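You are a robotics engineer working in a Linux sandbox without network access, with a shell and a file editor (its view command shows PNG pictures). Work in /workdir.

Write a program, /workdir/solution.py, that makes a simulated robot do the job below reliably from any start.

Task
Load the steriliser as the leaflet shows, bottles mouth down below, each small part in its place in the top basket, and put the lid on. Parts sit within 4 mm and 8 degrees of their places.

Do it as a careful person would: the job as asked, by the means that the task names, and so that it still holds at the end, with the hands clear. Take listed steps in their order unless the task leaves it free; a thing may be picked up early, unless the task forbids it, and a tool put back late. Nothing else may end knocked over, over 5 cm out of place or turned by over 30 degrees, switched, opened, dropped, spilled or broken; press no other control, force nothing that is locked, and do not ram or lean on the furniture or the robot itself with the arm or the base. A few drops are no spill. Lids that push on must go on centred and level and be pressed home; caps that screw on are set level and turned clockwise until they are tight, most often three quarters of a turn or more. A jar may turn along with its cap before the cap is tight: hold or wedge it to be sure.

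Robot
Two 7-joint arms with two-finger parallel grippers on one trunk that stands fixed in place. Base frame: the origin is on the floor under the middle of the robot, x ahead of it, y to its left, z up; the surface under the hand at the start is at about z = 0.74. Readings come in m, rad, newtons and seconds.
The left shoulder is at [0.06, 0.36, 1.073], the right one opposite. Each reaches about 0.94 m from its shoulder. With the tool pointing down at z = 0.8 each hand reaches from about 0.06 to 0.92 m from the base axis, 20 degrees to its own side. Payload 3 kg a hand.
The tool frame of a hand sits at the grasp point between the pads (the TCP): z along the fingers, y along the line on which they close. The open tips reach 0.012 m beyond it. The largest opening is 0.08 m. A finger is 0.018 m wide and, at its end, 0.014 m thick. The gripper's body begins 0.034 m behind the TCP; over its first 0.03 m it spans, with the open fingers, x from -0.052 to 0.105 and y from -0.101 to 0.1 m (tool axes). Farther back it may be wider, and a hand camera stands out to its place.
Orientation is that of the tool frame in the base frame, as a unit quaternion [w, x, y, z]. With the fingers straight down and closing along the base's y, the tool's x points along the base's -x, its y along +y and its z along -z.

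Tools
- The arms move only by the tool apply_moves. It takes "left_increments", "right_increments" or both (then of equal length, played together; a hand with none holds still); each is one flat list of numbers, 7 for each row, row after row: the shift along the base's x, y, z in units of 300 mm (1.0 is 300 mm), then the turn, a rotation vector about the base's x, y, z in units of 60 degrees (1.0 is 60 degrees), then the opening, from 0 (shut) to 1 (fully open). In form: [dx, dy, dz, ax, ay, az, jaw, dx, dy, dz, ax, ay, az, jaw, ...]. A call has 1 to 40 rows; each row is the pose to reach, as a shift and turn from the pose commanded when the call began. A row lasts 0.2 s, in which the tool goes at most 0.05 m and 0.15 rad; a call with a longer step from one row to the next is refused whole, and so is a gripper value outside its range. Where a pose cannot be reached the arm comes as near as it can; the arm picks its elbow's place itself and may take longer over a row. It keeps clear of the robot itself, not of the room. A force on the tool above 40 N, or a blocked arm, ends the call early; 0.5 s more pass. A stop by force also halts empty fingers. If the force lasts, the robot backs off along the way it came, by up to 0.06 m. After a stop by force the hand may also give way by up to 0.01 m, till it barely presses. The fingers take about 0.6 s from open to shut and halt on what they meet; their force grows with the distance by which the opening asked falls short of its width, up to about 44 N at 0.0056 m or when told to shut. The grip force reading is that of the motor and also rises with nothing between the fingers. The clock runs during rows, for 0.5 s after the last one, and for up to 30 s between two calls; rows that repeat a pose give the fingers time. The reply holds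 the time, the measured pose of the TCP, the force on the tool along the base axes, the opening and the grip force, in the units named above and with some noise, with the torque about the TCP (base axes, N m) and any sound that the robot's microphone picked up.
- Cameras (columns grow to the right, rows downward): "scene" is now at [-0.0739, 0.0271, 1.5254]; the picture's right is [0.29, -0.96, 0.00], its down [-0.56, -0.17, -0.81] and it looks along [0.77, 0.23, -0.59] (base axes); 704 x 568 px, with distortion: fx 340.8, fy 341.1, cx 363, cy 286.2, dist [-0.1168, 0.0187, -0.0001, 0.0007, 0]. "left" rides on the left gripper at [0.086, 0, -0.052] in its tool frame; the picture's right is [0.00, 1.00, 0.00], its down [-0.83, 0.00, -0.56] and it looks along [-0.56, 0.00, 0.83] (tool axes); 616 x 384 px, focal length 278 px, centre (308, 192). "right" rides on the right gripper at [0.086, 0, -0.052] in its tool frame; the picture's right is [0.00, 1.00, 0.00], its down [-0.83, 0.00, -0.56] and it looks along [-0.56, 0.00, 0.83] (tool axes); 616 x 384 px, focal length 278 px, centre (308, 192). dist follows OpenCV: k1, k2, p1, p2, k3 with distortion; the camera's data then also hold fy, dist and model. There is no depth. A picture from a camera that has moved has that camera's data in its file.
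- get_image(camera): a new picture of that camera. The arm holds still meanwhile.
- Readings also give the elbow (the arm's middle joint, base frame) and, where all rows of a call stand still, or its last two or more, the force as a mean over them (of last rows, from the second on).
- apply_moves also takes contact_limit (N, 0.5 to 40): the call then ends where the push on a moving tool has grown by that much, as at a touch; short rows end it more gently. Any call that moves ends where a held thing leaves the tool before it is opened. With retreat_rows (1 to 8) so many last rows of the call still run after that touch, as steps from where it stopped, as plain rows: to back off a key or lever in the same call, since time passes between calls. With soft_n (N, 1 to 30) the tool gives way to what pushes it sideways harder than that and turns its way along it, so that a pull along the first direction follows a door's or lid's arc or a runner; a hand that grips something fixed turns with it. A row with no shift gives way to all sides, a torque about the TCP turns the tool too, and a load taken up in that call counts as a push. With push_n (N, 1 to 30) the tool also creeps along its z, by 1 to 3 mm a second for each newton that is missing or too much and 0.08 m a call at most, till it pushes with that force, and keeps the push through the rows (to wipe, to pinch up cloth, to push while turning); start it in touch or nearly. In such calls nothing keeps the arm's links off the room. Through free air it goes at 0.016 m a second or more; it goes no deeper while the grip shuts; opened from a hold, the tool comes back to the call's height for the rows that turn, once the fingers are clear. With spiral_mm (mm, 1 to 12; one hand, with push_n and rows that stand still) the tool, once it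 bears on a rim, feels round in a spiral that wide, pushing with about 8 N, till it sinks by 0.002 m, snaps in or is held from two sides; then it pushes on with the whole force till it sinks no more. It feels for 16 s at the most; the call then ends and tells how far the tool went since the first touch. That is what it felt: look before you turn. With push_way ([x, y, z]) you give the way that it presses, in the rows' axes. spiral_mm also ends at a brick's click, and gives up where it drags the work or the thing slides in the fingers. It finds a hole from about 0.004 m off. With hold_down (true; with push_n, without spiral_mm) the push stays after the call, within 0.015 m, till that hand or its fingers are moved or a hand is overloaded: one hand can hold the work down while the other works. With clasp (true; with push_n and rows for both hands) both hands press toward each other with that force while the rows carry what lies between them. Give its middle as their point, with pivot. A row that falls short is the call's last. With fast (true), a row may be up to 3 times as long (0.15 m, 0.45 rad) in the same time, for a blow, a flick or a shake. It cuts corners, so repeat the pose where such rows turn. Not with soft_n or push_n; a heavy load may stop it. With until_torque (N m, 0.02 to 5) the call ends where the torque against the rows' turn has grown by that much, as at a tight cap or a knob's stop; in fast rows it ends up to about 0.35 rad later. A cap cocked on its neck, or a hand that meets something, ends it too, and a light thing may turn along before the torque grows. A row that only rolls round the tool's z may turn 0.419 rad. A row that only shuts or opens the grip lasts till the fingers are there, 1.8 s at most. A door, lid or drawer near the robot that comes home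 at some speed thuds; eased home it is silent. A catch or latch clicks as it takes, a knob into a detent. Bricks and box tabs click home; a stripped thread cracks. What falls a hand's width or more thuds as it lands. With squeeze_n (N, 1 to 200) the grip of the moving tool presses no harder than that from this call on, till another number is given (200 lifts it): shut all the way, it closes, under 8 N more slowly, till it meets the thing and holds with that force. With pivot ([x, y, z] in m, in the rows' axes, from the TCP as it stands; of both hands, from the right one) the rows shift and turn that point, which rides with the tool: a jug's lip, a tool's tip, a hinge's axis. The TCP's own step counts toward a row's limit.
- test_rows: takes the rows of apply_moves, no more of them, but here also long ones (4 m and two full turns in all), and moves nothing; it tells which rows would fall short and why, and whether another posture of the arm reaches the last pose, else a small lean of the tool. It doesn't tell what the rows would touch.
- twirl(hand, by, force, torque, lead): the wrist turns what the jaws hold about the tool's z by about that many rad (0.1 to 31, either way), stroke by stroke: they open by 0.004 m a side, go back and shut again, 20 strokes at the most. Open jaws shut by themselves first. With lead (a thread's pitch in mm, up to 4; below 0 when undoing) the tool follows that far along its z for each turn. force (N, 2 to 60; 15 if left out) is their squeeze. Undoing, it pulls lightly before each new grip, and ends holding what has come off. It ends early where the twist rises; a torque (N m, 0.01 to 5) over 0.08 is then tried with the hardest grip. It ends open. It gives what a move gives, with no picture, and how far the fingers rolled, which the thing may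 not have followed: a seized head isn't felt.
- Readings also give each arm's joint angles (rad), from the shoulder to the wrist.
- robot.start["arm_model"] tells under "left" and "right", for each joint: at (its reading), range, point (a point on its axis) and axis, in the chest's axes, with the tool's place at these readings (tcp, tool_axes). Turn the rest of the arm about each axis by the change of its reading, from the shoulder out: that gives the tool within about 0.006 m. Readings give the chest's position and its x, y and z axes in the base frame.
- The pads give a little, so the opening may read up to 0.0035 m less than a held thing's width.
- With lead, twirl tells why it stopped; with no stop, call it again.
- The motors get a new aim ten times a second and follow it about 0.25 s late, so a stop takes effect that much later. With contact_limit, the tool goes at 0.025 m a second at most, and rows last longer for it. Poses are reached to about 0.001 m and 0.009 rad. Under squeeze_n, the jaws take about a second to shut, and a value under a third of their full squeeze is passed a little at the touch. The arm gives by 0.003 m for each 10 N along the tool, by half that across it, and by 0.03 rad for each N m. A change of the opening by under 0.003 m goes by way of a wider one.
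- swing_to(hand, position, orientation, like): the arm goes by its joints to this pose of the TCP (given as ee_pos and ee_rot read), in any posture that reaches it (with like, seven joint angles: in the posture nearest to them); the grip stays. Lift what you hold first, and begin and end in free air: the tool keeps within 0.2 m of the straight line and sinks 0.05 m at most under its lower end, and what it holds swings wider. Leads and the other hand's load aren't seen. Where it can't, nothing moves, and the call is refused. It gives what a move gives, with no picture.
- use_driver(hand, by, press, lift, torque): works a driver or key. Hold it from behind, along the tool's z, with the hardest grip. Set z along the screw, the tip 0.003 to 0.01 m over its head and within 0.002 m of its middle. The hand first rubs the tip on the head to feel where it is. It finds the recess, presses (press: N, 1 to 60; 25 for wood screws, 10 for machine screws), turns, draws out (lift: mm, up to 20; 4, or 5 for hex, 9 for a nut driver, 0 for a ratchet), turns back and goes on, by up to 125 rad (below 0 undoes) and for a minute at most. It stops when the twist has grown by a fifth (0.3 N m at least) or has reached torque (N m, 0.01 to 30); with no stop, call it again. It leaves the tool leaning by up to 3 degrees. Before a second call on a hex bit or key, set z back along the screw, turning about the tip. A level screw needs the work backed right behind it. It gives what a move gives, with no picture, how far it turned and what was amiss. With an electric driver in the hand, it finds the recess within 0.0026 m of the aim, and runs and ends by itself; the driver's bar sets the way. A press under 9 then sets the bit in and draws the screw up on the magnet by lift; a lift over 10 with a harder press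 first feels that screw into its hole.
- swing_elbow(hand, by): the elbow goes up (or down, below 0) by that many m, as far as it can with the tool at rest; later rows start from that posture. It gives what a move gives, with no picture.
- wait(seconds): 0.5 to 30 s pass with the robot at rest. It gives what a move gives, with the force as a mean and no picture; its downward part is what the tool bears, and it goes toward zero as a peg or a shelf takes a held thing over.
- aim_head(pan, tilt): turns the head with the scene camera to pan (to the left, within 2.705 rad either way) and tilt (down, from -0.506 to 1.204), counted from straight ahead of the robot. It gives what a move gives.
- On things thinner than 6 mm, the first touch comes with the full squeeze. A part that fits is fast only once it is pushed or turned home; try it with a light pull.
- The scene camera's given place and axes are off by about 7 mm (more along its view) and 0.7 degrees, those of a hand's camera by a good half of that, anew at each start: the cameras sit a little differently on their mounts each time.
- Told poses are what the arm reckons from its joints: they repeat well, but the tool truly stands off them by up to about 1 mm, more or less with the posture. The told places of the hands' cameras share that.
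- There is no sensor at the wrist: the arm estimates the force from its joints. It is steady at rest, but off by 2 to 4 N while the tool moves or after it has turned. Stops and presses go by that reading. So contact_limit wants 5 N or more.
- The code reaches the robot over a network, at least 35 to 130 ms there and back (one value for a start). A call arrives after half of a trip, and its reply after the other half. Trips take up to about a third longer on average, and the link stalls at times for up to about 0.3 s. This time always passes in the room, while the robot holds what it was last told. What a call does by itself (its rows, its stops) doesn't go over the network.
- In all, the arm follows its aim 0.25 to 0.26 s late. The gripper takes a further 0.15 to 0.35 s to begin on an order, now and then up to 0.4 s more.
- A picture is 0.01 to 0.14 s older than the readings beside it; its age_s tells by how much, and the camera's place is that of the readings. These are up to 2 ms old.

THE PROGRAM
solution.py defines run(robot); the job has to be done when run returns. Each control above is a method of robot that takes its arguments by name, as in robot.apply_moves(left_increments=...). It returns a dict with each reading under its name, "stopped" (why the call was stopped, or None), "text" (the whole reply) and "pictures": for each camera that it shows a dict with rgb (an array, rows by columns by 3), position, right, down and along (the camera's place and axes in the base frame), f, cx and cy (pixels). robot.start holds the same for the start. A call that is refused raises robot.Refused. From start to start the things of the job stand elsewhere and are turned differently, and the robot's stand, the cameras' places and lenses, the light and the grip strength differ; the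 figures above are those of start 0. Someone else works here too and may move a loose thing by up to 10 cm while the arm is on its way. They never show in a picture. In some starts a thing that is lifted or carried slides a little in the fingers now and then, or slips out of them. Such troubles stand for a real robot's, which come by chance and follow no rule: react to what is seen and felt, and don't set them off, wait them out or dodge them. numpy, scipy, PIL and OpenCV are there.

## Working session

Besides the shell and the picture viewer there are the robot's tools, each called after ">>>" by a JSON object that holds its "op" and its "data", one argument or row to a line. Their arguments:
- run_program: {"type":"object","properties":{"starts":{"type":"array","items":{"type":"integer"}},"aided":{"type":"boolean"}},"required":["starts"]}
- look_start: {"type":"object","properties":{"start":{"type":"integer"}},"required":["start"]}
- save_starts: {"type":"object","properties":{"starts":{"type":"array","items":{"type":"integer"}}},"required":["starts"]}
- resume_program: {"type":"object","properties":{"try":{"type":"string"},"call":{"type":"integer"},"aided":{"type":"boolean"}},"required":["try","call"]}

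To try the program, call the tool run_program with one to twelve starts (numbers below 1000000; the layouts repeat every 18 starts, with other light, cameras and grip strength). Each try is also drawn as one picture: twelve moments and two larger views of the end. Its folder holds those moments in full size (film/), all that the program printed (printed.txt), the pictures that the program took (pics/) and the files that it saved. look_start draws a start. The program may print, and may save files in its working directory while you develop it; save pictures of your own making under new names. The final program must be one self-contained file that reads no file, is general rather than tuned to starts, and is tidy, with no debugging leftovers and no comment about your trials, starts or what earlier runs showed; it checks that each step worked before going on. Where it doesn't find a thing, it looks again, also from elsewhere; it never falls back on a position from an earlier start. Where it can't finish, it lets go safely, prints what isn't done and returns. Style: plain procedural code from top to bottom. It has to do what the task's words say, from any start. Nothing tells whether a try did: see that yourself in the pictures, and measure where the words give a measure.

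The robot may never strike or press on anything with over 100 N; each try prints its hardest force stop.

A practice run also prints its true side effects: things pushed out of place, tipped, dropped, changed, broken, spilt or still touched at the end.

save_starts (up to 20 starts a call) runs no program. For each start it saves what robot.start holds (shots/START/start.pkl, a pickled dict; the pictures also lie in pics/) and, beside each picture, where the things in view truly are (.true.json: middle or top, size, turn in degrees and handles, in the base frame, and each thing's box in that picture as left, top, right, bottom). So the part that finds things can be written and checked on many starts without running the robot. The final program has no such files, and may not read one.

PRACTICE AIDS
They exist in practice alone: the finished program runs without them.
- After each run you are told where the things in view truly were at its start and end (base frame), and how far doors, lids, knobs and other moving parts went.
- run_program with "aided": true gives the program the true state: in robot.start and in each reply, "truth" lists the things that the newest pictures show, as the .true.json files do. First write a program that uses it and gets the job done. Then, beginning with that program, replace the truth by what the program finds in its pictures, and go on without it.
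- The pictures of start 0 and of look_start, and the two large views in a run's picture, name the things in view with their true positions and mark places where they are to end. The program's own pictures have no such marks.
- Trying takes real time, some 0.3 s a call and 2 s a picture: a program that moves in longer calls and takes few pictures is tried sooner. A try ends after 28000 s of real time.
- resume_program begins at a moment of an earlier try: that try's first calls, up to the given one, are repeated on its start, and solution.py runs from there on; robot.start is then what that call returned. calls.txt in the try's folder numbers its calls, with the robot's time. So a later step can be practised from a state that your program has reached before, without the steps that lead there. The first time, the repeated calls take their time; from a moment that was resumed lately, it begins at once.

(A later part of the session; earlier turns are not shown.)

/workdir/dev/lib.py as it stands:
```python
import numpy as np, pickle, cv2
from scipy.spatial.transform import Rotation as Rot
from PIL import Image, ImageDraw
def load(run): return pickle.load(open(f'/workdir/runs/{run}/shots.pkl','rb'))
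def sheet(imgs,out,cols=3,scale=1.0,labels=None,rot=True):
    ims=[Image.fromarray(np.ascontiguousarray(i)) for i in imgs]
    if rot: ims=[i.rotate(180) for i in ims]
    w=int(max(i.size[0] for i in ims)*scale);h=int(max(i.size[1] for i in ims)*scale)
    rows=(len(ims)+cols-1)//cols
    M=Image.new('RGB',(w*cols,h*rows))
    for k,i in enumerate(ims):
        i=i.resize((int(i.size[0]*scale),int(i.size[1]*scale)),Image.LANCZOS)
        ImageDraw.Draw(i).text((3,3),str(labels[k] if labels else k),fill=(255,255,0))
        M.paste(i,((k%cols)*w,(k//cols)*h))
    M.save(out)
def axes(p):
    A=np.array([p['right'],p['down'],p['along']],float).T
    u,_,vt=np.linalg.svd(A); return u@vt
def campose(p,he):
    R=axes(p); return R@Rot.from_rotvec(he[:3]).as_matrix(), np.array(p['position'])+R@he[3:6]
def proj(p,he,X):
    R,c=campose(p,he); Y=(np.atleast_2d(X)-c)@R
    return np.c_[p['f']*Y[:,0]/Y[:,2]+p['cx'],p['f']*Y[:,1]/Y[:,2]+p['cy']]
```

View /workdir/start0/pics/000_scene.png

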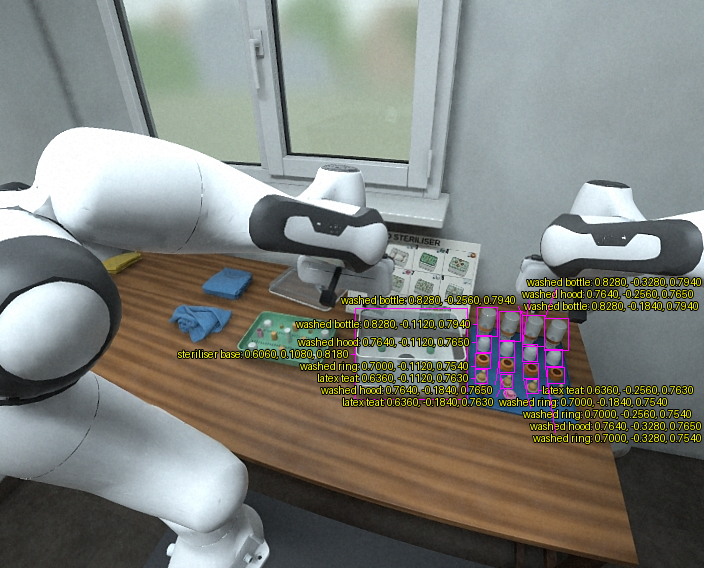

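```bash
cd /workdir; ls runs/005_start0 runs/005_start0/film; cat runs/005_start0/printed.txt | cut -c1-200 | sed -n 1,80p; cat dev/layouts.py; python3 dev/layouts.py
```

```text
runs/005_start0:
calls.txt
film
film.png
pics
printed.txt
shots.pkl
solution.py

runs/005_start0/film:
00_0s.png
01_18s.png
02_36s.png
03_47s.png
04_65s.png
05_82s.png
06_98s.png
07_117s.png
08_141s.png
09_159s.png
10_190s.png
11_214s.png
{'stopped': None, 'text': 'right hand would fall short: row 1, 2, 3, 4 (row 1: the arm is stretched; short by 0.023 m and 0.0 rad; another posture of the arm reaches the last pose)', 'right hand would
l t1.7 [0.42 0.4  1.05] err [-1.1  0.3 -0.3] rot 0.3 F [1.3, 0.3, -0.4] w 0.0799 0.0 None []
r t3.9 [ 0.828 -0.256  1.01 ] err [-0.6 -0.6 -0.2] rot 0.1 F [0.9, -0.1, 0.2] w 0.0599 0.1 None []
r t5.4 [ 0.828 -0.256  0.885] err [-0.4 -0.3 -0.3] rot 0.0 F [0.1, 0.0, 0.8] w 0.0599 0.2 None []
snap 0 right bottle hover
r t6.8 [ 0.828 -0.256  0.835] err [-0.3  0.   0.3] rot 0.0 F [0.1, -0.4, 1.1] w 0.0599 0.0 None []
r t9.0 [ 0.828 -0.256  0.835] err [-0.4 -0.1  0. ] rot 0.1 F [0.3, -0.4, 1.2] w 0.0475 16.9 None []
snap 1 right bottle gripped
r t10.7 [ 0.828 -0.256  1.01 ] err [-0.4 -0.4 -0.1] rot 0.2 F [-0.1, -1.8, -1.1] w 0.0475 17.2 None []
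r t13.3 [0.5836 0.0282 1.01  ] err [-0.1 -1.1 -0.1] rot 0.1 F [-0.2, 0.6, -0.7] w 0.0475 16.9 None []
r t14.5 [0.5836 0.0282 0.931 ] err [-0.3  0.3  0. ] rot 0.2 F [-0.1, 1.0, 0.6] w 0.0475 17.5 None []
snap 2 right bottle over
r t17.8 [0.5836 0.0282 0.874 ] err [ 0.3 -0.2  3.2] rot 0.2 F [-0.1, 0.4, 0.9] w 0.0475 16.9 stopped in row 2 (right hand): the force on the tool changed by as much as was asked; the commanded pose no
snap 3 right bottle down
r t19.7 [0.5839 0.028  0.8772] err [-0.8 -0.4  0. ] rot 0.0 F [0.1, -0.2, 0.6] w 0.0556 0.0 None []
r t20.7 [0.5836 0.0282 0.926 ] err [-0.8 -0.2 -0.7] rot 0.1 F [-0.3, -0.9, -0.4] w 0.0556 0.0 None []
snap 4 right bottle left
r t22.0 [0.5836 0.0282 1.01  ] err [-0.7 -0.8  0. ] rot 0.0 F [0.4, -0.9, -1.7] w 0.0556 0.0 None []
r t25.2 [0.5836 0.0282 1.01  ] err [-0.6 -0.5 -0.1] rot 0.2 F [0.2, -1.3, 0.9] w 0.0556 0.2 None []
r t28.4 [0.5836 0.0282 1.01  ] err [-0.5 -0.6  0.2] rot 0.4 F [0.8, -0.3, 1.8] w 0.0556 0.1 None []
r t31.3 [ 0.828 -0.328  1.01 ] err [-0.4 -0.3  0.3] rot 0.2 F [1.1, 0.5, 1.9] w 0.0597 0.0 None []
r t32.7 [ 0.828 -0.328  0.885] err [-1.   0.2  0.3] rot 0.2 F [0.5, -1.6, 2.1] w 0.0597 0.2 None []
snap 5 right bottle2 hover
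r t34.1 [ 0.828 -0.328  0.835] err [-0.5  0.2  0.6] rot 0.2 F [1.0, -2.0, 1.7] w 0.0597 0.1 None []
r t36.3 [ 0.828 -0.328  0.835] err [-0.5  0.3 -0.1] rot 0.1 F [1.3, -1.9, 1.6] w 0.0475 17.3 None []
snap 6 right bottle2 gripped
r t38.0 [ 0.828 -0.328  1.01 ] err [-1.  -0.5 -0.9] rot 0.1 F [1.9, 0.1, 0.8] w 0.0475 17.1 None []
r t41.4 [0.6284 0.1868 1.01  ] err [-0.1 -0.6 -0.2] rot 0.4 F [0.0, -1.6, 2.3] w 0.0473 21.4 None []
r t42.6 [0.6284 0.1868 0.931 ] err [-0.1 -0.1 -0.4] rot 0.2 F [0.3, -0.5, 1.2] w 0.0473 20.8 None []
snap 7 right bottle2 over
r t45.8 [0.6284 0.1868 0.874 ] err [-0.4 -0.5  4.1] rot 0.2 F [1.2, -0.7, 1.1] w 0.0473 21.3 stopped in row 2 (right hand): the force on the tool changed by as much as was asked; the commanded pose no
snap 8 right bottle2 down
r t47.3 [0.628  0.1863 0.8781] err [ 0.   0.  -0.1] rot 0.0 F [1.2, -0.4, 1.0] w 0.0564 0.0 None []
r t48.3 [0.6284 0.1868 0.926 ] err [ 0.   0.4 -1. ] rot 0.1 F [0.7, 0.2, -0.2] w 0.0564 0.1 None []
snap 9 right bottle2 left
r t49.6 [0.6284 0.1868 1.01  ] err [-0.3  0.6  0.3] rot 0.1 F [0.2, -0.4, -0.5] w 0.0564 0.0 None []
r t52.9 [ 0.45 -0.3   1.05] err [ 0.1  0.6 -0.1] rot 0.6 F [0.7, -0.4, -0.3] w 0.0564 0.0 None []
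r t56.2 [ 0.45 -0.3   1.05] err [-0.4  0.5  0. ] rot 0.4 F [-0.3, -0.1, -0.7] w 0.0564 0.0 None []
r t59.6 [ 0.45 -0.3   1.05] err [ 0.   0.3 -0.6] rot 0.2 F [-0.4, -0.3, -2.4] w 0.0564 0.1 None []
l t62.2 [0.616  0.4895 0.98  ] err [-0.6 -0.6 -0.2] rot 0.3 F [0.2, 1.5, 0.1] w 0.034 0.1 None []
l t63.7 [0.616  0.4895 0.833 ] err [-0.5 -0.5 -0.4] rot 0.3 F [-0.1, 1.1, 1.0] w 0.034 0.1 None []
snap 10 left basket hover
l t65.0 [0.616  0.4895 0.783 ] err [-0.4 -0.5  0.2] rot 0.3 F [-0.9, -0.1, 0.6] w 0.034 0.0 None []
l t66.7 [0.616  0.4895 0.783 ] err [-0.4 -0.2 -0.5] rot 0.3 F [-0.7, 0.8, 1.2] w 0.0178 44.1 None []
snap 11 left basket gripped
l t68.5 [0.616  0.4895 0.98  ] err [-0.1 -0.6  0.6] rot 0.3 F [0.8, 1.6, -1.1] w 0.0178 44.1 None []
l t71.1 [0.606  0.1075 0.98  ] err [-0.7 -1.2  0.6] rot 0.3 F [-0.8, 1.2, -2.1] w 0.0178 43.9 None []
l t72.1 [0.606  0.1075 0.9535] err [-0.6 -0.2  0.2] rot 0.3 F [-0.1, 0.9, -0.9] w 0.0178 44.4 None []
snap 12 left basket over
l t73.7 [0.606  0.1075 0.9315] err [-0.4 -0.4  0.5] rot 0.3 F [0.2, -0.5, -1.0] w 0.0178 44.4 None []
snap 13 left basket down
l t75.4 [0.606  0.1075 0.9315] err [-0.2 -3.2  1.5] rot 0.3 F [3.2, -7.2, 0.7] w 0.0289 0.0 None []
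l t76.4 [0.606  0.1075 0.9835] err [ 0.  -0.3 -0.8] rot 0.3 F [1.1, 0.1, -2.6] w 0.0297 0.1 None []
snap 14 left basket left
l t77.4 [0.606  0.1075 0.98  ] err [ 0.1 -0.7 -0.1] rot 0.3 F [0.2, -0.1, -1.9] w 0.0297 0.0 None []
l t79.8 [0.42 0.4  1.05] err [ 0.1 -0.8 -1.1] rot 0.3 F [1.1, -1.6, -1.6] w 0.0297 0.2 None []
r t82.5 [ 0.7   -0.328  0.99 ] err [-0.1  0.5  0. ] rot 0.3 F [0.5, -1.3, -2.3] w 0.054 0.0 None []
r t84.1 [ 0.7    -0.328   0.8105] err [-0.1  0.7  0.3] rot 0.3 F [-0.6, -0.8, -2.0] w 0.054 0.1 None []
snap 15 right ring hover
r t85.4 [ 0.7    -0.328   0.7605] err [0.3 0.4 2.2] rot 0.4 F [-0.9, -0.9, 4.1] w 0.054 0.1 None []
r t87.4 [ 0.7    -0.328   0.7605] err [ 0.4 -0.5  2.4] rot 0.3 F [-1.0, -2.6, 3.4] w 0.041 17.5 None []
snap 16 right ring gripped
r t89.3 [ 0.7   -0.328  0.99 ] err [0.  0.9 0.6] rot 0.1 F [0.3, -0.2, -3.7] w 0.041 17.6 None []
r t93.1 [0.618  0.0569 0.99  ] err [-0.2  0.6  0.5] rot 0.3 F [0.5, -0.3, 0.1] w 0.041 17.3 None []
r t94.1 [0.618  0.0569 0.9506] err [-0.1  0.1  0.2] rot 0.3 F [0.5, 1.0, -0.9] w 0.041 17.0 None []
snap 17 right ring over
r t96.5 [0.618  0.0569 0.9086] err [-0.4 -0.2 -0.2] rot 0.3 F [0.1, -1.1, 0.6] w 0.041 17.1 None []
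snap 18 right ring down
r t98.2 [0.618  0.0569 0.9086] err [-0.5 -0.1 -0.1] rot 0.4 F [-0.5, -0.8, 0.7] w 0.0502 0.1 None []
r t99.2 [0.618  0.0569 0.9606] err [-0.7  0.4  0. ] rot 0.4 F [-0.3, -1.5, 0.8] w 0.0502 0.2 None []
snap 19 right ring left
r t100.1 [0.618  0.0569 0.99  ] err [0.2 0.4 0.2] rot 0.4 F [-0.7, -0.4, 0.3] w 0.0502 0.1 None []
r t103.9 [ 0.636 -0.328  0.99 ] err [-0.3  0.6 -0.2] rot 0.4 F [-0.8, -0.9, -1.2] w 0.0354 0.0 None []
r t105.5 [ 0.636  -0.328   0.8105] err [-0.7  0.3  0.2] rot 0.4 F [-0.8, -0.6, -1.1] w 0.0354 0.1 None []
snap 20 right teat hover
r t106.9 [ 0.636  -0.328   0.7605] err [-0.6  0.6 -0.3] rot 0.4 F [-0.7, -1.3, -0.7] w 0.0354 0.0 None []
r t109.1 [ 0.636  -0.328   0.7605] err [-0.4  0.8 -0.3] rot 0.4 F [-0.3, -1.3, -1.0] w 0.0224 17.3 None []
snap 21 right teat gripped
r t111.0 [ 0.636 -0.328  0.99 ] err [ 0.   0.6 -0.3] rot 0.4 F [-0.2, -1.3, -2.2] w 0.0224 17.9 None []
r t113.6 [0.5635 0.044  0.99  ] err [-0.3  0.9  0.1] rot 0.2 F [-0.9, -2.1, -1.2] w 0.0224 17.4 None ['heard: thud']
import sys,json; sys.path.insert(0,'/workdir/dev')
from lib import *
for s in range(18):
    st=pickle.load(open(f'/workdir/shots/{s}/start.pkl','rb'))
    T={}
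    for c in ['scene','left','right']:
        for t in json.load(open(f'/workdir/shots/{s}/pics/000_{c}.true.json'))['things']: T[(t['name'],tuple(t['centre']))]=t
    base=[t for t in T.values() if 'base' in t['name']][0]; bot=[t['centre'] for t in T.values() if 'bottle' in t['name']]
    R=Rot.from_euler('z',base['yaw'],degrees=True); c=np.array(base['centre'])
    d=lambda u,v: np.linalg.norm((c+R.apply([u,v,0]))[:2]-[0.06,-0.36])
    dl=lambda u,v: np.linalg.norm((c+R.apply([u,v,0]))[:2]-[0.06,0.36])
    out=[]
    for cam in ('scene','left'):
        p=st['pictures'][cam]; im=p['rgb'].astype(int); g=((im[...,1]>im[...,0]*1.2)&(im[...,1]>im[...,2]*1.05)&(im[...,1]>60)).astype(np.uint8)
        n,l,sts,ce=cv2.connectedComponentsWithStats(g)
        for i in range(1,n):
            if sts[i,4]<40: continue
            K=np.array([[p['f'],0,p['cx']],[0,p.get('fy',p['f']),p['cy']],[0,0,1]])
            uv=cv2.undistortPoints(ce[i].reshape(1,1,2),K,p.get('dist',np.zeros(5))).ravel(); r=axes(p)@[*uv,1]; X=p['position']+r*(0.795-p['position'][2])/r[2]
            if 0.78<X[0]<1.0 and X[1]>bot[0][1]+0.55 and sts[i,4]<600: out.append((cam[0],np.round(X[:2],3).tolist(),round(float(np.linalg.norm(X[:2]-[0.06,0.36])),3)))
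    print(s,'bottle pick %.3f'%max(np.linalg.norm(np.array(b[:2])-[0.06,-0.36]) for b in bot),'place bottle %.3f hood %.3f %.3f soother %.3f teat %.3f ring %.3f'%(d(-.072,.04),d(-.104,.056),d(-.104,-.056),d(-.104,0),d(-.052,.056),max(d(-.052,0),d(0,.056))),'Lcentre %.3f'%dl(0,0),out)
0 bottle pick 0.807 place bottle 0.789 hood 0.820 0.727 soother 0.773 teat 0.793 ring 0.769 Lcentre 0.601 []
1 bottle pick 0.824 place bottle 0.836 hood 0.868 0.782 soother 0.824 teat 0.838 ring 0.810 Lcentre 0.692 [('s', [0.877, 0.512], 0.831), ('l', [0.887, 0.511], 0.841)]
2 bottle pick 0.822 place bottle 0.868 hood 0.903 0.845 soother 0.873 teat 0.861 ring 0.829 Lcentre 0.664 [('s', [0.915, 0.496], 0.866)]
3 bottle pick 0.782 place bottle 0.754 hood 0.785 0.698 soother 0.741 teat 0.756 ring 0.729 Lcentre 0.647 [('s', [0.903, 0.426], 0.845), ('l', [0.887, 0.442], 0.831)]
4 bottle pick 0.782 place bottle 0.769 hood 0.804 0.740 soother 0.771 teat 0.764 ring 0.729 Lcentre 0.668 [('s', [0.909, 0.496], 0.86), ('l', [0.87, 0.473], 0.818)]
5 bottle pick 0.822 place bottle 0.822 hood 0.856 0.785 soother 0.819 teat 0.819 ring 0.783 Lcentre 0.665 [('s', [0.938, 0.511], 0.891)]
6 bottle pick 0.828 place bottle 0.819 hood 0.850 0.762 soother 0.805 teat 0.821 ring 0.794 Lcentre 0.655 [('s', [0.899, 0.491], 0.849), ('l', [0.895, 0.5], 0.847)]
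7 bottle pick 0.785 place bottle 0.777 hood 0.812 0.753 soother 0.781 teat 0.770 ring 0.737 Lcentre 0.627 [('s', [0.877, 0.464], 0.824), ('l', [0.88, 0.464], 0.827)]
8 bottle pick 0.782 place bottle 0.781 hood 0.816 0.762 soother 0.788 teat 0.773 ring 0.743 Lcentre 0.647 [('s', [0.897, 0.476], 0.845), ('l', [0.883, 0.483], 0.832)]
9 bottle pick 0.782 place bottle 0.806 hood 0.837 0.749 soother 0.792 teat 0.808 ring 0.781 Lcentre 0.632 [('s', [0.907, 0.45], 0.852), ('l', [0.878, 0.458], 0.824)]
10 bottle pick 0.827 place bottle 0.830 hood 0.864 0.796 soother 0.829 teat 0.826 ring 0.789 Lcentre 0.650 [('s', [0.922, 0.527], 0.878), ('l', [0.923, 0.512], 0.876)]
11 bottle pick 0.822 place bottle 0.854 hood 0.890 0.833 soother 0.860 teat 0.847 ring 0.815 Lcentre 0.648 [('s', [0.948, 0.524], 0.903), ('l', [0.929, 0.518], 0.884)]
12 bottle pick 0.782 place bottle 0.805 hood 0.836 0.749 soother 0.792 teat 0.807 ring 0.779 Lcentre 0.634 [('s', [0.913, 0.472], 0.86), ('l', [0.91, 0.483], 0.859)]
13 bottle pick 0.828 place bottle 0.831 hood 0.867 0.817 soother 0.841 teat 0.822 ring 0.794 Lcentre 0.646 [('l', [0.933, 0.519], 0.887)]
14 bottle pick 0.782 place bottle 0.757 hood 0.783 0.682 soother 0.732 teat 0.765 ring 0.749 Lcentre 0.664 [('s', [0.927, 0.448], 0.871), ('l', [0.899, 0.451], 0.843)]
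15 bottle pick 0.786 place bottle 0.688 hood 0.715 0.614 soother 0.664 teat 0.696 ring 0.680 Lcentre 0.708 [('s', [0.892, 0.364], 0.832)]
16 bottle pick 0.782 place bottle 0.742 hood 0.773 0.683 soother 0.727 teat 0.745 ring 0.720 Lcentre 0.651 [('s', [0.897, 0.473], 0.844), ('l', [0.873, 0.485], 0.823)]
17 bottle pick 0.816 place bottle 0.801 hood 0.831 0.735 soother 0.782 teat 0.807 ring 0.786 Lcentre 0.707 [('s', [0.928, 0.436], 0.871), ('l', [0.94, 0.439], 0.884)]
```

```bash
cd /workdir; python3 -c "
import sys; sys.path.insert(0,'dev')
from lib import *
S=load('003_start0')
idx=[0,3,9,13,16,19,22,25]
sheet([S[i]['rgb'] for i in idx],'pics/s1.png',cols=2,scale=1.0,labels=[str(i)+S[i]['tag'] for i in idx])
S=load('005_start0')
idx=[2,7,10,12,15,16,21,27]
sheet([S[i]['rgb'] for i in idx],'pics/s2.png',cols=2,scale=1.0,labels=[str(i)+S[i]['tag'] for i in idx])
"
```

```text
(no output)
```

View /workdir/pics/s1.png

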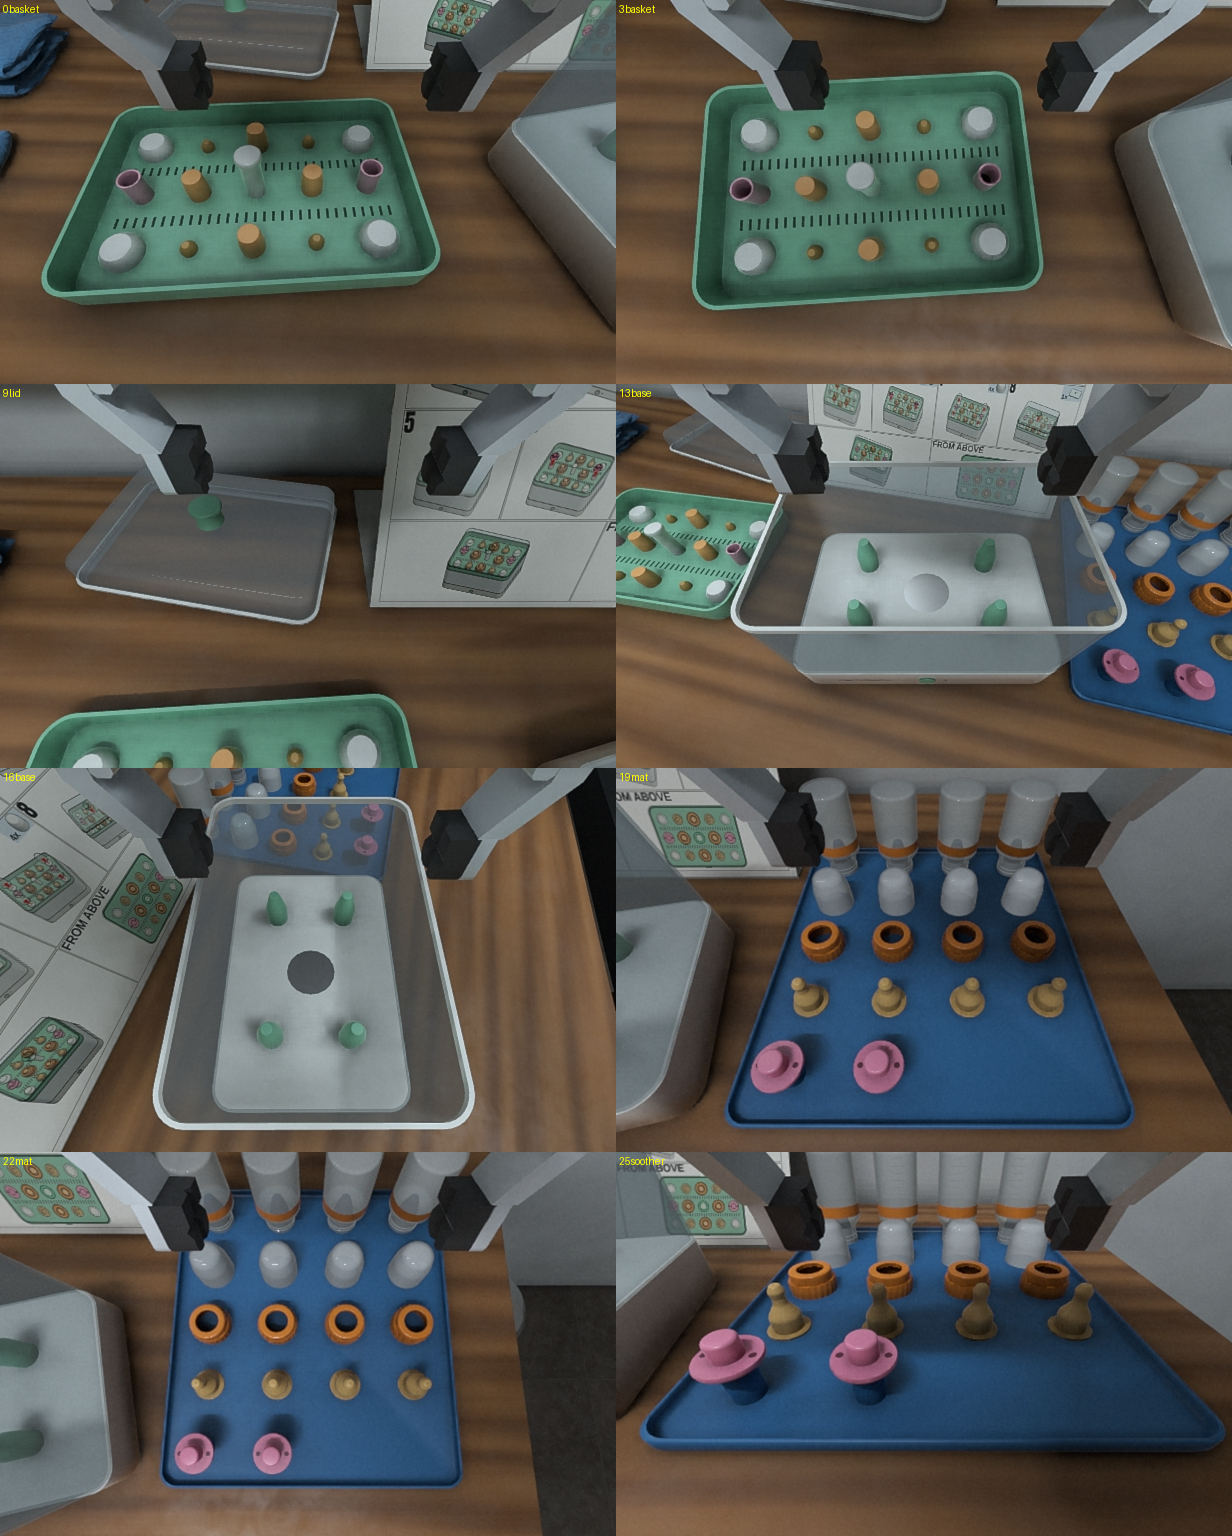

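View /workdir/pics/s2.png

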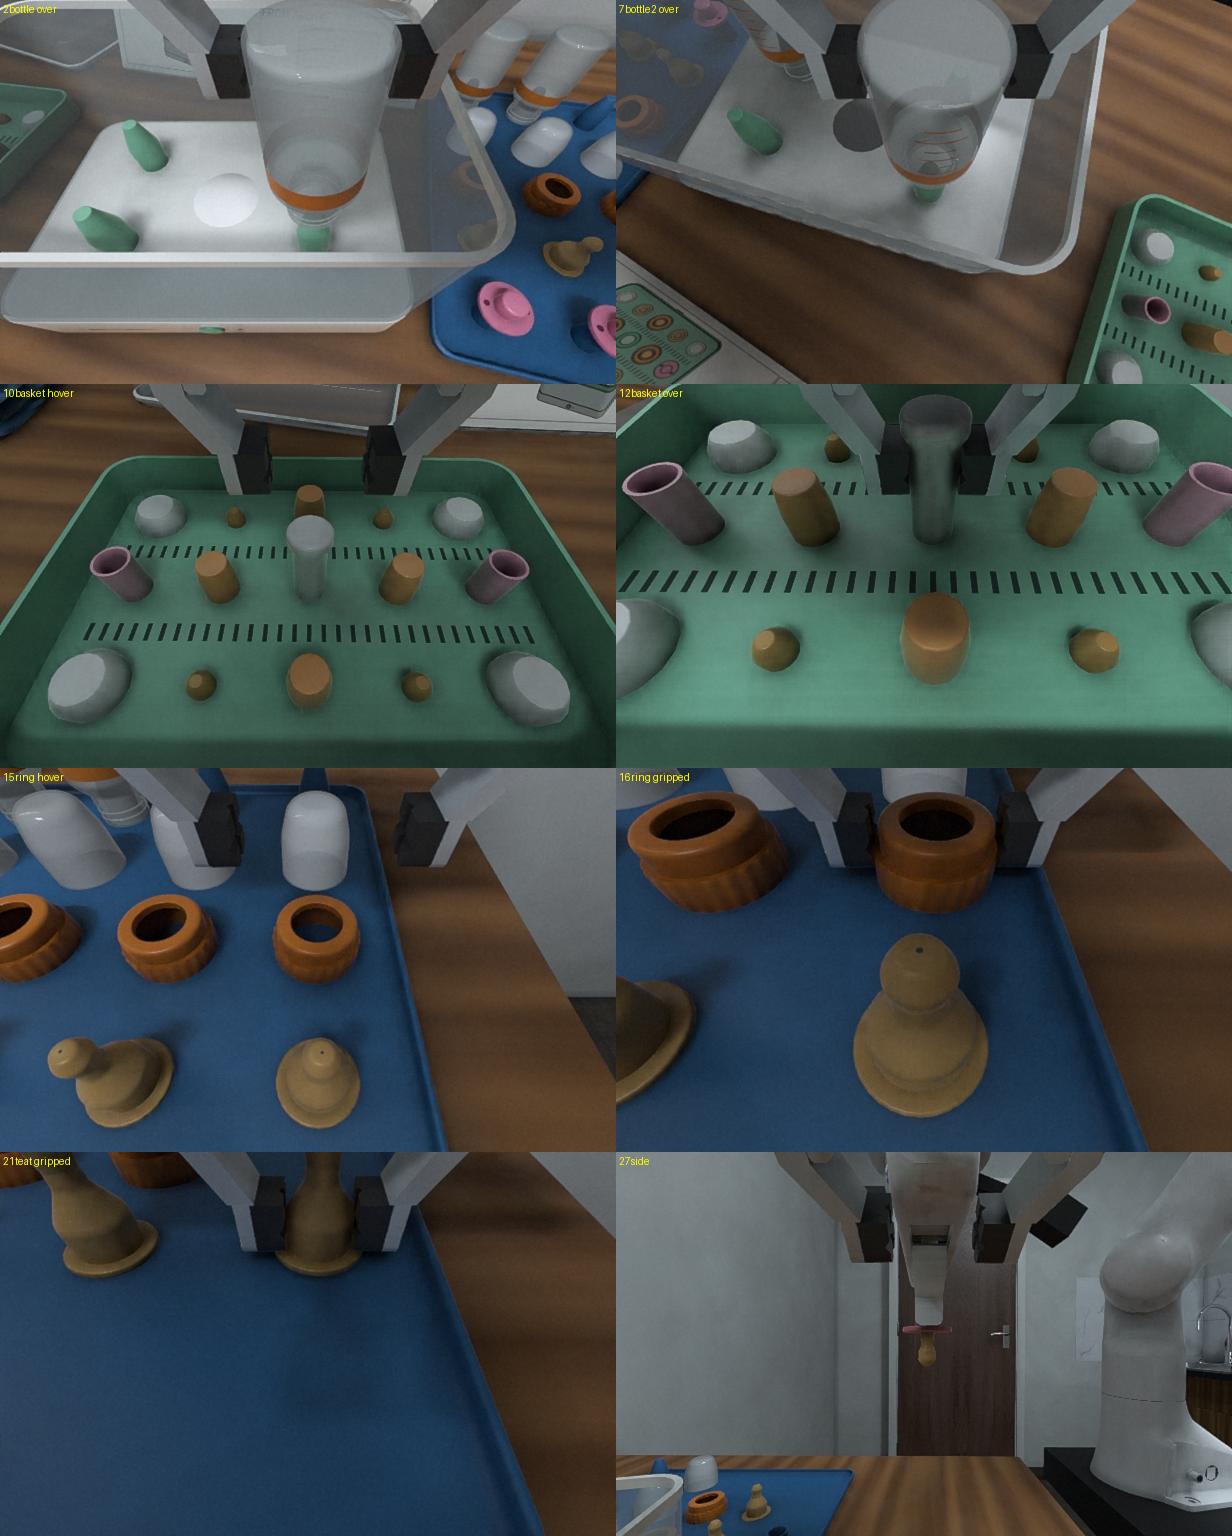

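```bash
cd /workdir; tail -22 runs/005_start0/printed.txt | cut -c1-330; python3 -c "
import sys,json; sys.path.insert(0,'dev')
from lib import *
S=load('004_start0')
print([(i,p['cam'],p['tag']) for i,p in enumerate(S)])
for s in range(18):
    st=pickle.load(open(f'shots/{s}/start.pkl','rb'))
    T=json.load(open(f'shots/{s}/pics/000_right.true.json'))['things']+json.load(open(f'shots/{s}/pics/000_scene.true.json'))['things']
    b=[t for t in T if 'base' in t['name']][0]; bo=max([t['centre'] for t in T if 'bottle' in t['name']],key=lambda c:c[1])
    print(s,st['left_ee_pos'],st['right_ee_pos'],st['left_ee_rot'],b['centre'],b['yaw'],bo,st['chest position'])
"
```

```text
r t186.4 [ 0.45 -0.3   1.05] err [-0.5  0.2  0.1] rot 0.2 F [0.1, 0.2, -2.4] w 0.0505 0.1 None []
r t189.8 [ 0.45 -0.3   1.05] err [-0.3  0.2 -0.1] rot 0.2 F [-0.2, 0.6, -2.0] w 0.0505 0.1 None []
l t192.2 [0.7  0.5  0.95] err [-0.7 -0.5  0.3] rot 0.4 F [0.4, 2.0, -1.5] w 0.0297 0.1 None []
l t194.4 [0.9035 0.5455 0.85  ] err [-4.2 -0.3 -2. ] rot 1.0 F [0.7, 1.2, -2.2] w 0.0475 0.1 stopped in row 6 (left hand): the arm was blocked; the commanded pose is now the measured one ['the left wrist leant on something, up to 51 N', 'stopped in row 6 (left hand): the arm was blocked; the commanded pose is now the measured on
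snap 36 left lid hover
l t195.7 [0.9035 0.5455 0.794 ] err [0.7 0.1 1.6] rot 0.2 F [0.3, 2.0, 1.1] w 0.0475 0.1 None ['the left wrist leant on something, up to 21 N']
l t197.3 [0.9035 0.5455 0.794 ] err [0.5 0.3 1.5] rot 0.4 F [2.2, 1.8, 1.7] w 0.0348 44.1 None []
snap 37 left lid gripped
l t198.2 [0.9035 0.5455 0.82  ] err [-0.3 -0.2 -3.5] rot 0.5 F [1.2, 1.8, -4.3] w 0.0348 43.9 None []
l t200.6 [0.65 0.5  0.95] err [-0.2 -0.5 -0.7] rot 0.3 F [0.5, 0.8, -3.5] w 0.0348 43.8 None []
l t202.0 [0.62 0.45 1.03] err [ 0.1  0.2 -0.5] rot 0.3 F [0.2, 1.8, -4.4] w 0.0348 44.6 None []
l t204.4 [0.606  0.1075 1.03  ] err [ 0.1 -0.1 -0.3] rot 0.2 F [0.2, 2.4, -2.4] w 0.0348 43.9 None []
l t205.6 [0.606  0.1075 0.99  ] err [-0.2  0.7 -0.2] rot 0.3 F [0.0, 1.6, -3.6] w 0.0348 43.2 None []
snap 38 left lid over
r t208.7 [ 0.5434 -0.0695  1.0994] err [-0.  -0.1  0.5] rot 0.2 F [0.2, 0.7, -1.8] w 0.0505 0.0 None []
snap 39 right lid from the right
l t210.6 [0.606  0.1075 0.96  ] err [0.2 0.  0. ] rot 0.3 F [0.5, 0.9, -0.9] w 0.0348 44.1 None []
snap 40 left lid down
snap 41 right lid down
l t212.6 [0.606  0.1075 0.96  ] err [ 0.3  0.1 -0.5] rot 0.3 F [0.7, 0.6, -0.5] w 0.0478 0.0 None []
l t213.8 [0.606  0.1075 1.05  ] err [ 0.4  0.6 -0.9] rot 0.3 F [-0.1, 0.5, -1.2] w 0.0478 0.1 None []
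snap 42 right done
[(0, 'right', 'hover'), (1, 'right', 'near'), (2, 'right', 'held'), (3, 'right', 'held'), (4, 'right', 'held'), (5, 'left', 'side'), (6, 'left', 'back'), (7, 'left', 'side2'), (8, 'left', 'front'), (9, 'right', 'over'), (10, 'right', 'released'), (11, 'left', 'fingers'), (12, 'left', 'fingers'), (13, 'left', 'fingers'), (14, 'left', 'hover'), (15, 'left', 'basket held'), (16, 'left', 'basket held'), (17, 'right', 'under'), (18, 'right', 'under'), (19, 'left', 'sill'), (20, 'left', 'sill')]
0 [0.4842, 0.2396, 1.075] [0.5713, -0.2113, 1.0718] [0.001, -0.001, 1.0, -0.001] [0.606, 0.108, 0.818] -77.0 [0.828, -0.112, 0.794] [-0.0001, 0.0001, 1.0728]
1 [0.5043, 0.1658, 1.0358] [0.6275, -0.2735, 1.0189] [0.0, 0.0, 1.0, 0.0] [0.689, 0.071, 0.818] -89.0 [0.86, -0.162, 0.794] [-0.0001, -0.0, 1.073]
2 [0.5559, 0.2221, 1.0453] [0.4425, -0.2659, 1.0587] [0.0, 0.0, 1.0, 0.0] [0.68, 0.123, 0.818] -107.0 [0.857, -0.157, 0.794] [-0.0002, -0.0, 1.073]
3 [0.5674, 0.1989, 1.1034] [0.4271, -0.3164, 1.0557] [0.0, 0.0, 1.0, 0.0] [0.617, 0.031, 0.818] -87.0 [0.828, -0.212, 0.794] [0.0, 0.0, 1.073]
4 [0.4794, 0.0753, 1.0401] [0.4808, -0.335, 1.0421] [0.0, 0.0, 1.0, 0.0] [0.634, 0.019, 0.818] -107.0 [0.828, -0.212, 0.794] [-0.0001, 0.0, 1.073]
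5 [0.6706, 0.1658, 1.0059] [0.5521, -0.2661, 1.1055] [0.0, 0.0, 1.0, 0.0] [0.661, 0.076, 0.818] -99.0 [0.858, -0.162, 0.794] [0.0001, 0.0, 1.0733]
6 [0.4949, 0.1456, 1.0442] [0.5514, -0.2792, 1.0789] [0.0, -0.001, 1.0, -0.001] [0.656, 0.088, 0.818] -85.0 [0.864, -0.162, 0.794] [0.0, 0.0001, 1.073]
7 [0.558, 0.1382, 1.0122] [0.442, -0.3287, 1.0252] [0.001, -0.001, 1.0, -0.001] [0.612, 0.062, 0.818] -106.0 [0.83, -0.208, 0.794] [-0.0, -0.0002, 1.0732]
8 [0.522, 0.1032, 1.0725] [0.5035, -0.3638, 1.0879] [0.0, 0.0, 1.0, 0.0] [0.627, 0.048, 0.818] -111.0 [0.828, -0.212, 0.794] [0.0001, 0.0001, 1.073]
9 [0.6277, 0.12, 1.0957] [0.5049, -0.3488, 1.0908] [0.001, 0.0, 1.0, 0.0] [0.634, 0.096, 0.818] -83.0 [0.828, -0.212, 0.794] [-0.0, 0.0, 1.0731]
10 [0.5925, 0.2101, 1.1089] [0.4815, -0.2879, 1.0265] [0.0, -0.001, 1.0, 0.0] [0.654, 0.097, 0.818] -100.0 [0.862, -0.159, 0.794] [0.0, 0.0001, 1.0731]
11 [0.6335, 0.1669, 1.0746] [0.5973, -0.2905, 1.0517] [0.0, 0.0, 1.0, 0.0] [0.663, 0.122, 0.818] -107.0 [0.858, -0.162, 0.794] [-0.0001, 0.0002, 1.073]
12 [0.5279, 0.1076, 1.0548] [0.5727, -0.387, 1.0059] [0.0, 0.0, 1.0, 0.0] [0.635, 0.092, 0.818] -84.0 [0.828, -0.212, 0.794] [0.0, 0.0001, 1.0732]
13 [0.6537, 0.2496, 1.1113] [0.4758, -0.2461, 1.0565] [0.0, -0.001, 1.0, 0.001] [0.651, 0.1, 0.818] -112.0 [0.863, -0.159, 0.794] [0.0002, 0.0002, 1.073]
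14 [0.5254, 0.101, 1.0958] [0.5552, -0.4119, 1.0342] [0.0, 0.0, 1.0, 0.0] [0.636, 0.029, 0.818] -73.0 [0.828, -0.212, 0.794] [-0.0001, 0.0001, 1.0731]
15 [0.6314, 0.0325, 1.009] [0.3851, -0.3991, 1.1119] [0.0, 0.0, 1.0, 0.0] [0.618, -0.076, 0.818] -80.0 [0.828, -0.312, 0.794] [0.0, -0.0, 1.0729]
16 [0.5456, 0.145, 1.1065] [0.5911, -0.3348, 1.0219] [0.0, 0.0, 1.0, 0.0] [0.614, 0.018, 0.818] -85.0 [0.828, -0.212, 0.794] [0.0, 0.0, 1.073]
17 [0.6042, 0.0981, 1.1027] [0.5288, -0.391, 1.0779] [0.0, 0.0, 1.0, 0.0] [0.684, 0.027, 0.818] -82.0 [0.863, -0.255, 0.794] [-0.0001, -0.0001, 1.073]
```

```bash
cd /workdir; python3 -c "
import sys,json; sys.path.insert(0,'dev')
from lib import *
S=load('004_start0')
he=pickle.load(open('dev/he0b.pkl','rb')); print(he)
for i in (19,20): print(S[i]['position'],S[i]['along'],S[i]['down'])
sheet([S[i]['rgb'] for i in (19,20)],'pics/s1.png',cols=2,scale=1.3)
sheet([pickle.load(open(f'shots/{s}/start.pkl','rb'))['pictures']['scene']['rgb'] for s in (1,2,5,11,13,15)],'pics/s2.png',cols=3,scale=0.75,rot=False,labels=[1,2,5,11,13,15])
"; cat runs/005_start0/calls.txt | tail -5
```

```text
{'left': array([ 0.00498165,  0.00403346, -0.00936971,  0.00264582,  0.00168051,
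       -0.00241034]), 'right': array([ 0.00015237,  0.00279844, -0.00630569,  0.00278575, -0.00070441,
        0.00270711])}
[0.6028 0.4487 1.0755] [ 0.9823 -0.0015 -0.1874] [0.1874 0.0014 0.9823]
[0.6557 0.198  0.9475] [ 0.995   0.002  -0.1002] [0.1002 0.0049 0.995 ]
147 210.7 s get_image
148 210.8 s get_image
149 212.6 s apply_moves
150 213.8 s apply_moves
151 213.9 s get_image
```

View /workdir/pics/s1.png

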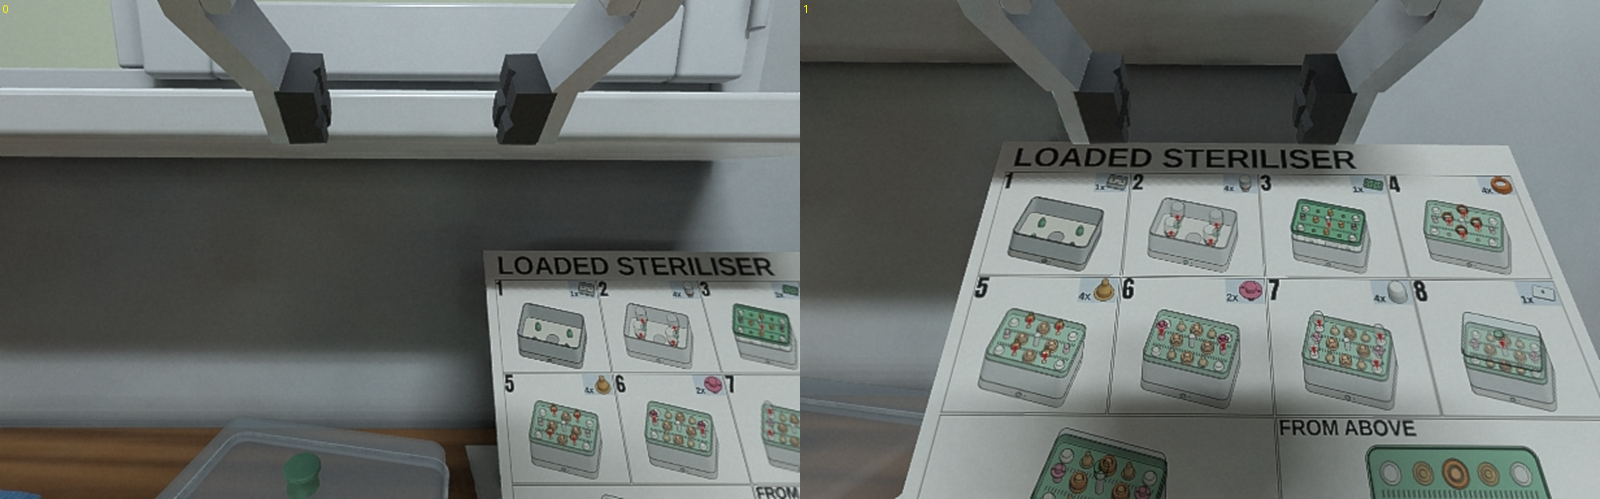

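View /workdir/pics/s2.png

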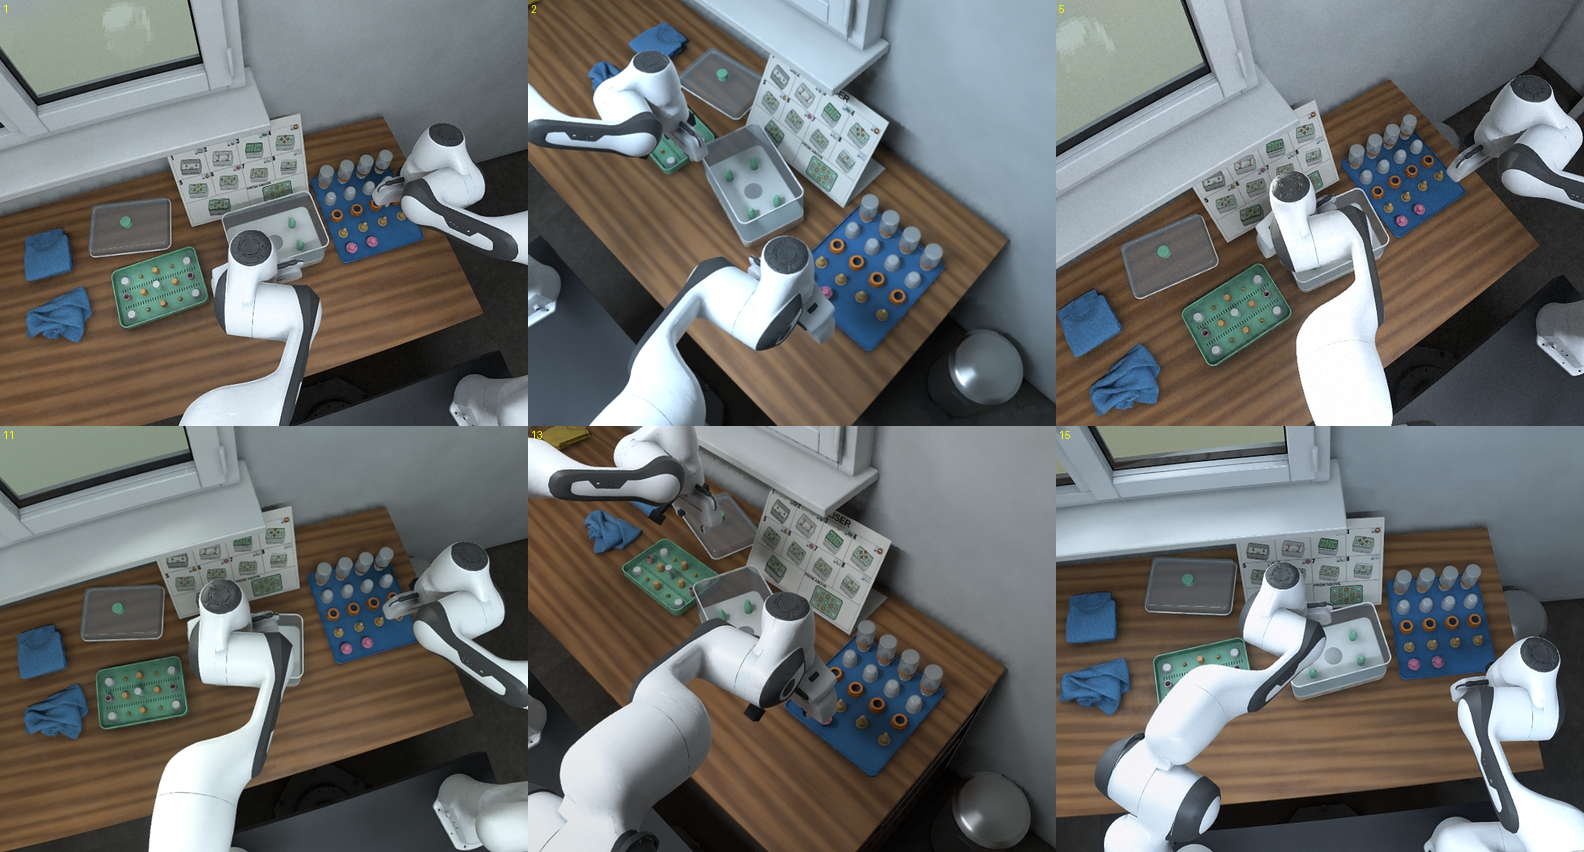

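```bash
cd /workdir; python3 -c "
import sys,json; sys.path.insert(0,'dev')
from lib import *
S=load('005_start0')
ims=[np.clip(S[i]['rgb'][150:384,170:450]*1.5,0,255).astype(np.uint8) for i in (11,12,13,14)]
ims+=[np.clip(S[i]['rgb'][150:384,170:450]*1.5,0,255).astype(np.uint8) for i in (36,37)]
sheet(ims,'pics/s1.png',cols=3,scale=1.9,labels=[11,12,13,14,36,37])
for i in (11,12,13,14,37): print(i,[(t['name'],t['centre'],t.get('tilt'),t.get('yaw')) for t in S[i]['truth'] if 'basket' in t['name'] or 'base' in t['name'] or 'lid' in t['name']])
S=load('004_start0')
for i in (14,15,16,17,18): print(i,S[i]['state']['left_ee_pos'],S[i]['state']['left_grip_width'])
sheet([np.clip(S[i]['rgb']*1.4,0,255).astype(np.uint8) for i in (15,17,11,13)],'pics/s2.png',cols=2,scale=1.2)
"
```

```text
11 [('steriliser base', [0.606, 0.108, 0.818], 0, -77.0)]
12 [('steriliser base', [0.606, 0.108, 0.818], 0, -77.0)]
13 [('steriliser base', [0.606, 0.108, 0.818], 0, -77.0)]
14 [('steriliser base', [0.605, 0.109, 0.818], 0, -77.0)]
37 [('steriliser base', [0.605, 0.109, 0.818], 0, -77.0)]
14 [0.6166, 0.4893, 0.9008] 0.0481
15 [0.6164, 0.4895, 0.7826] 0.0178
16 [0.6161, 0.4896, 0.9796] 0.0178
17 [0.4203, 0.2996, 0.9802] 0.0178
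18 [0.4205, 0.2994, 0.9802] 0.0178
```

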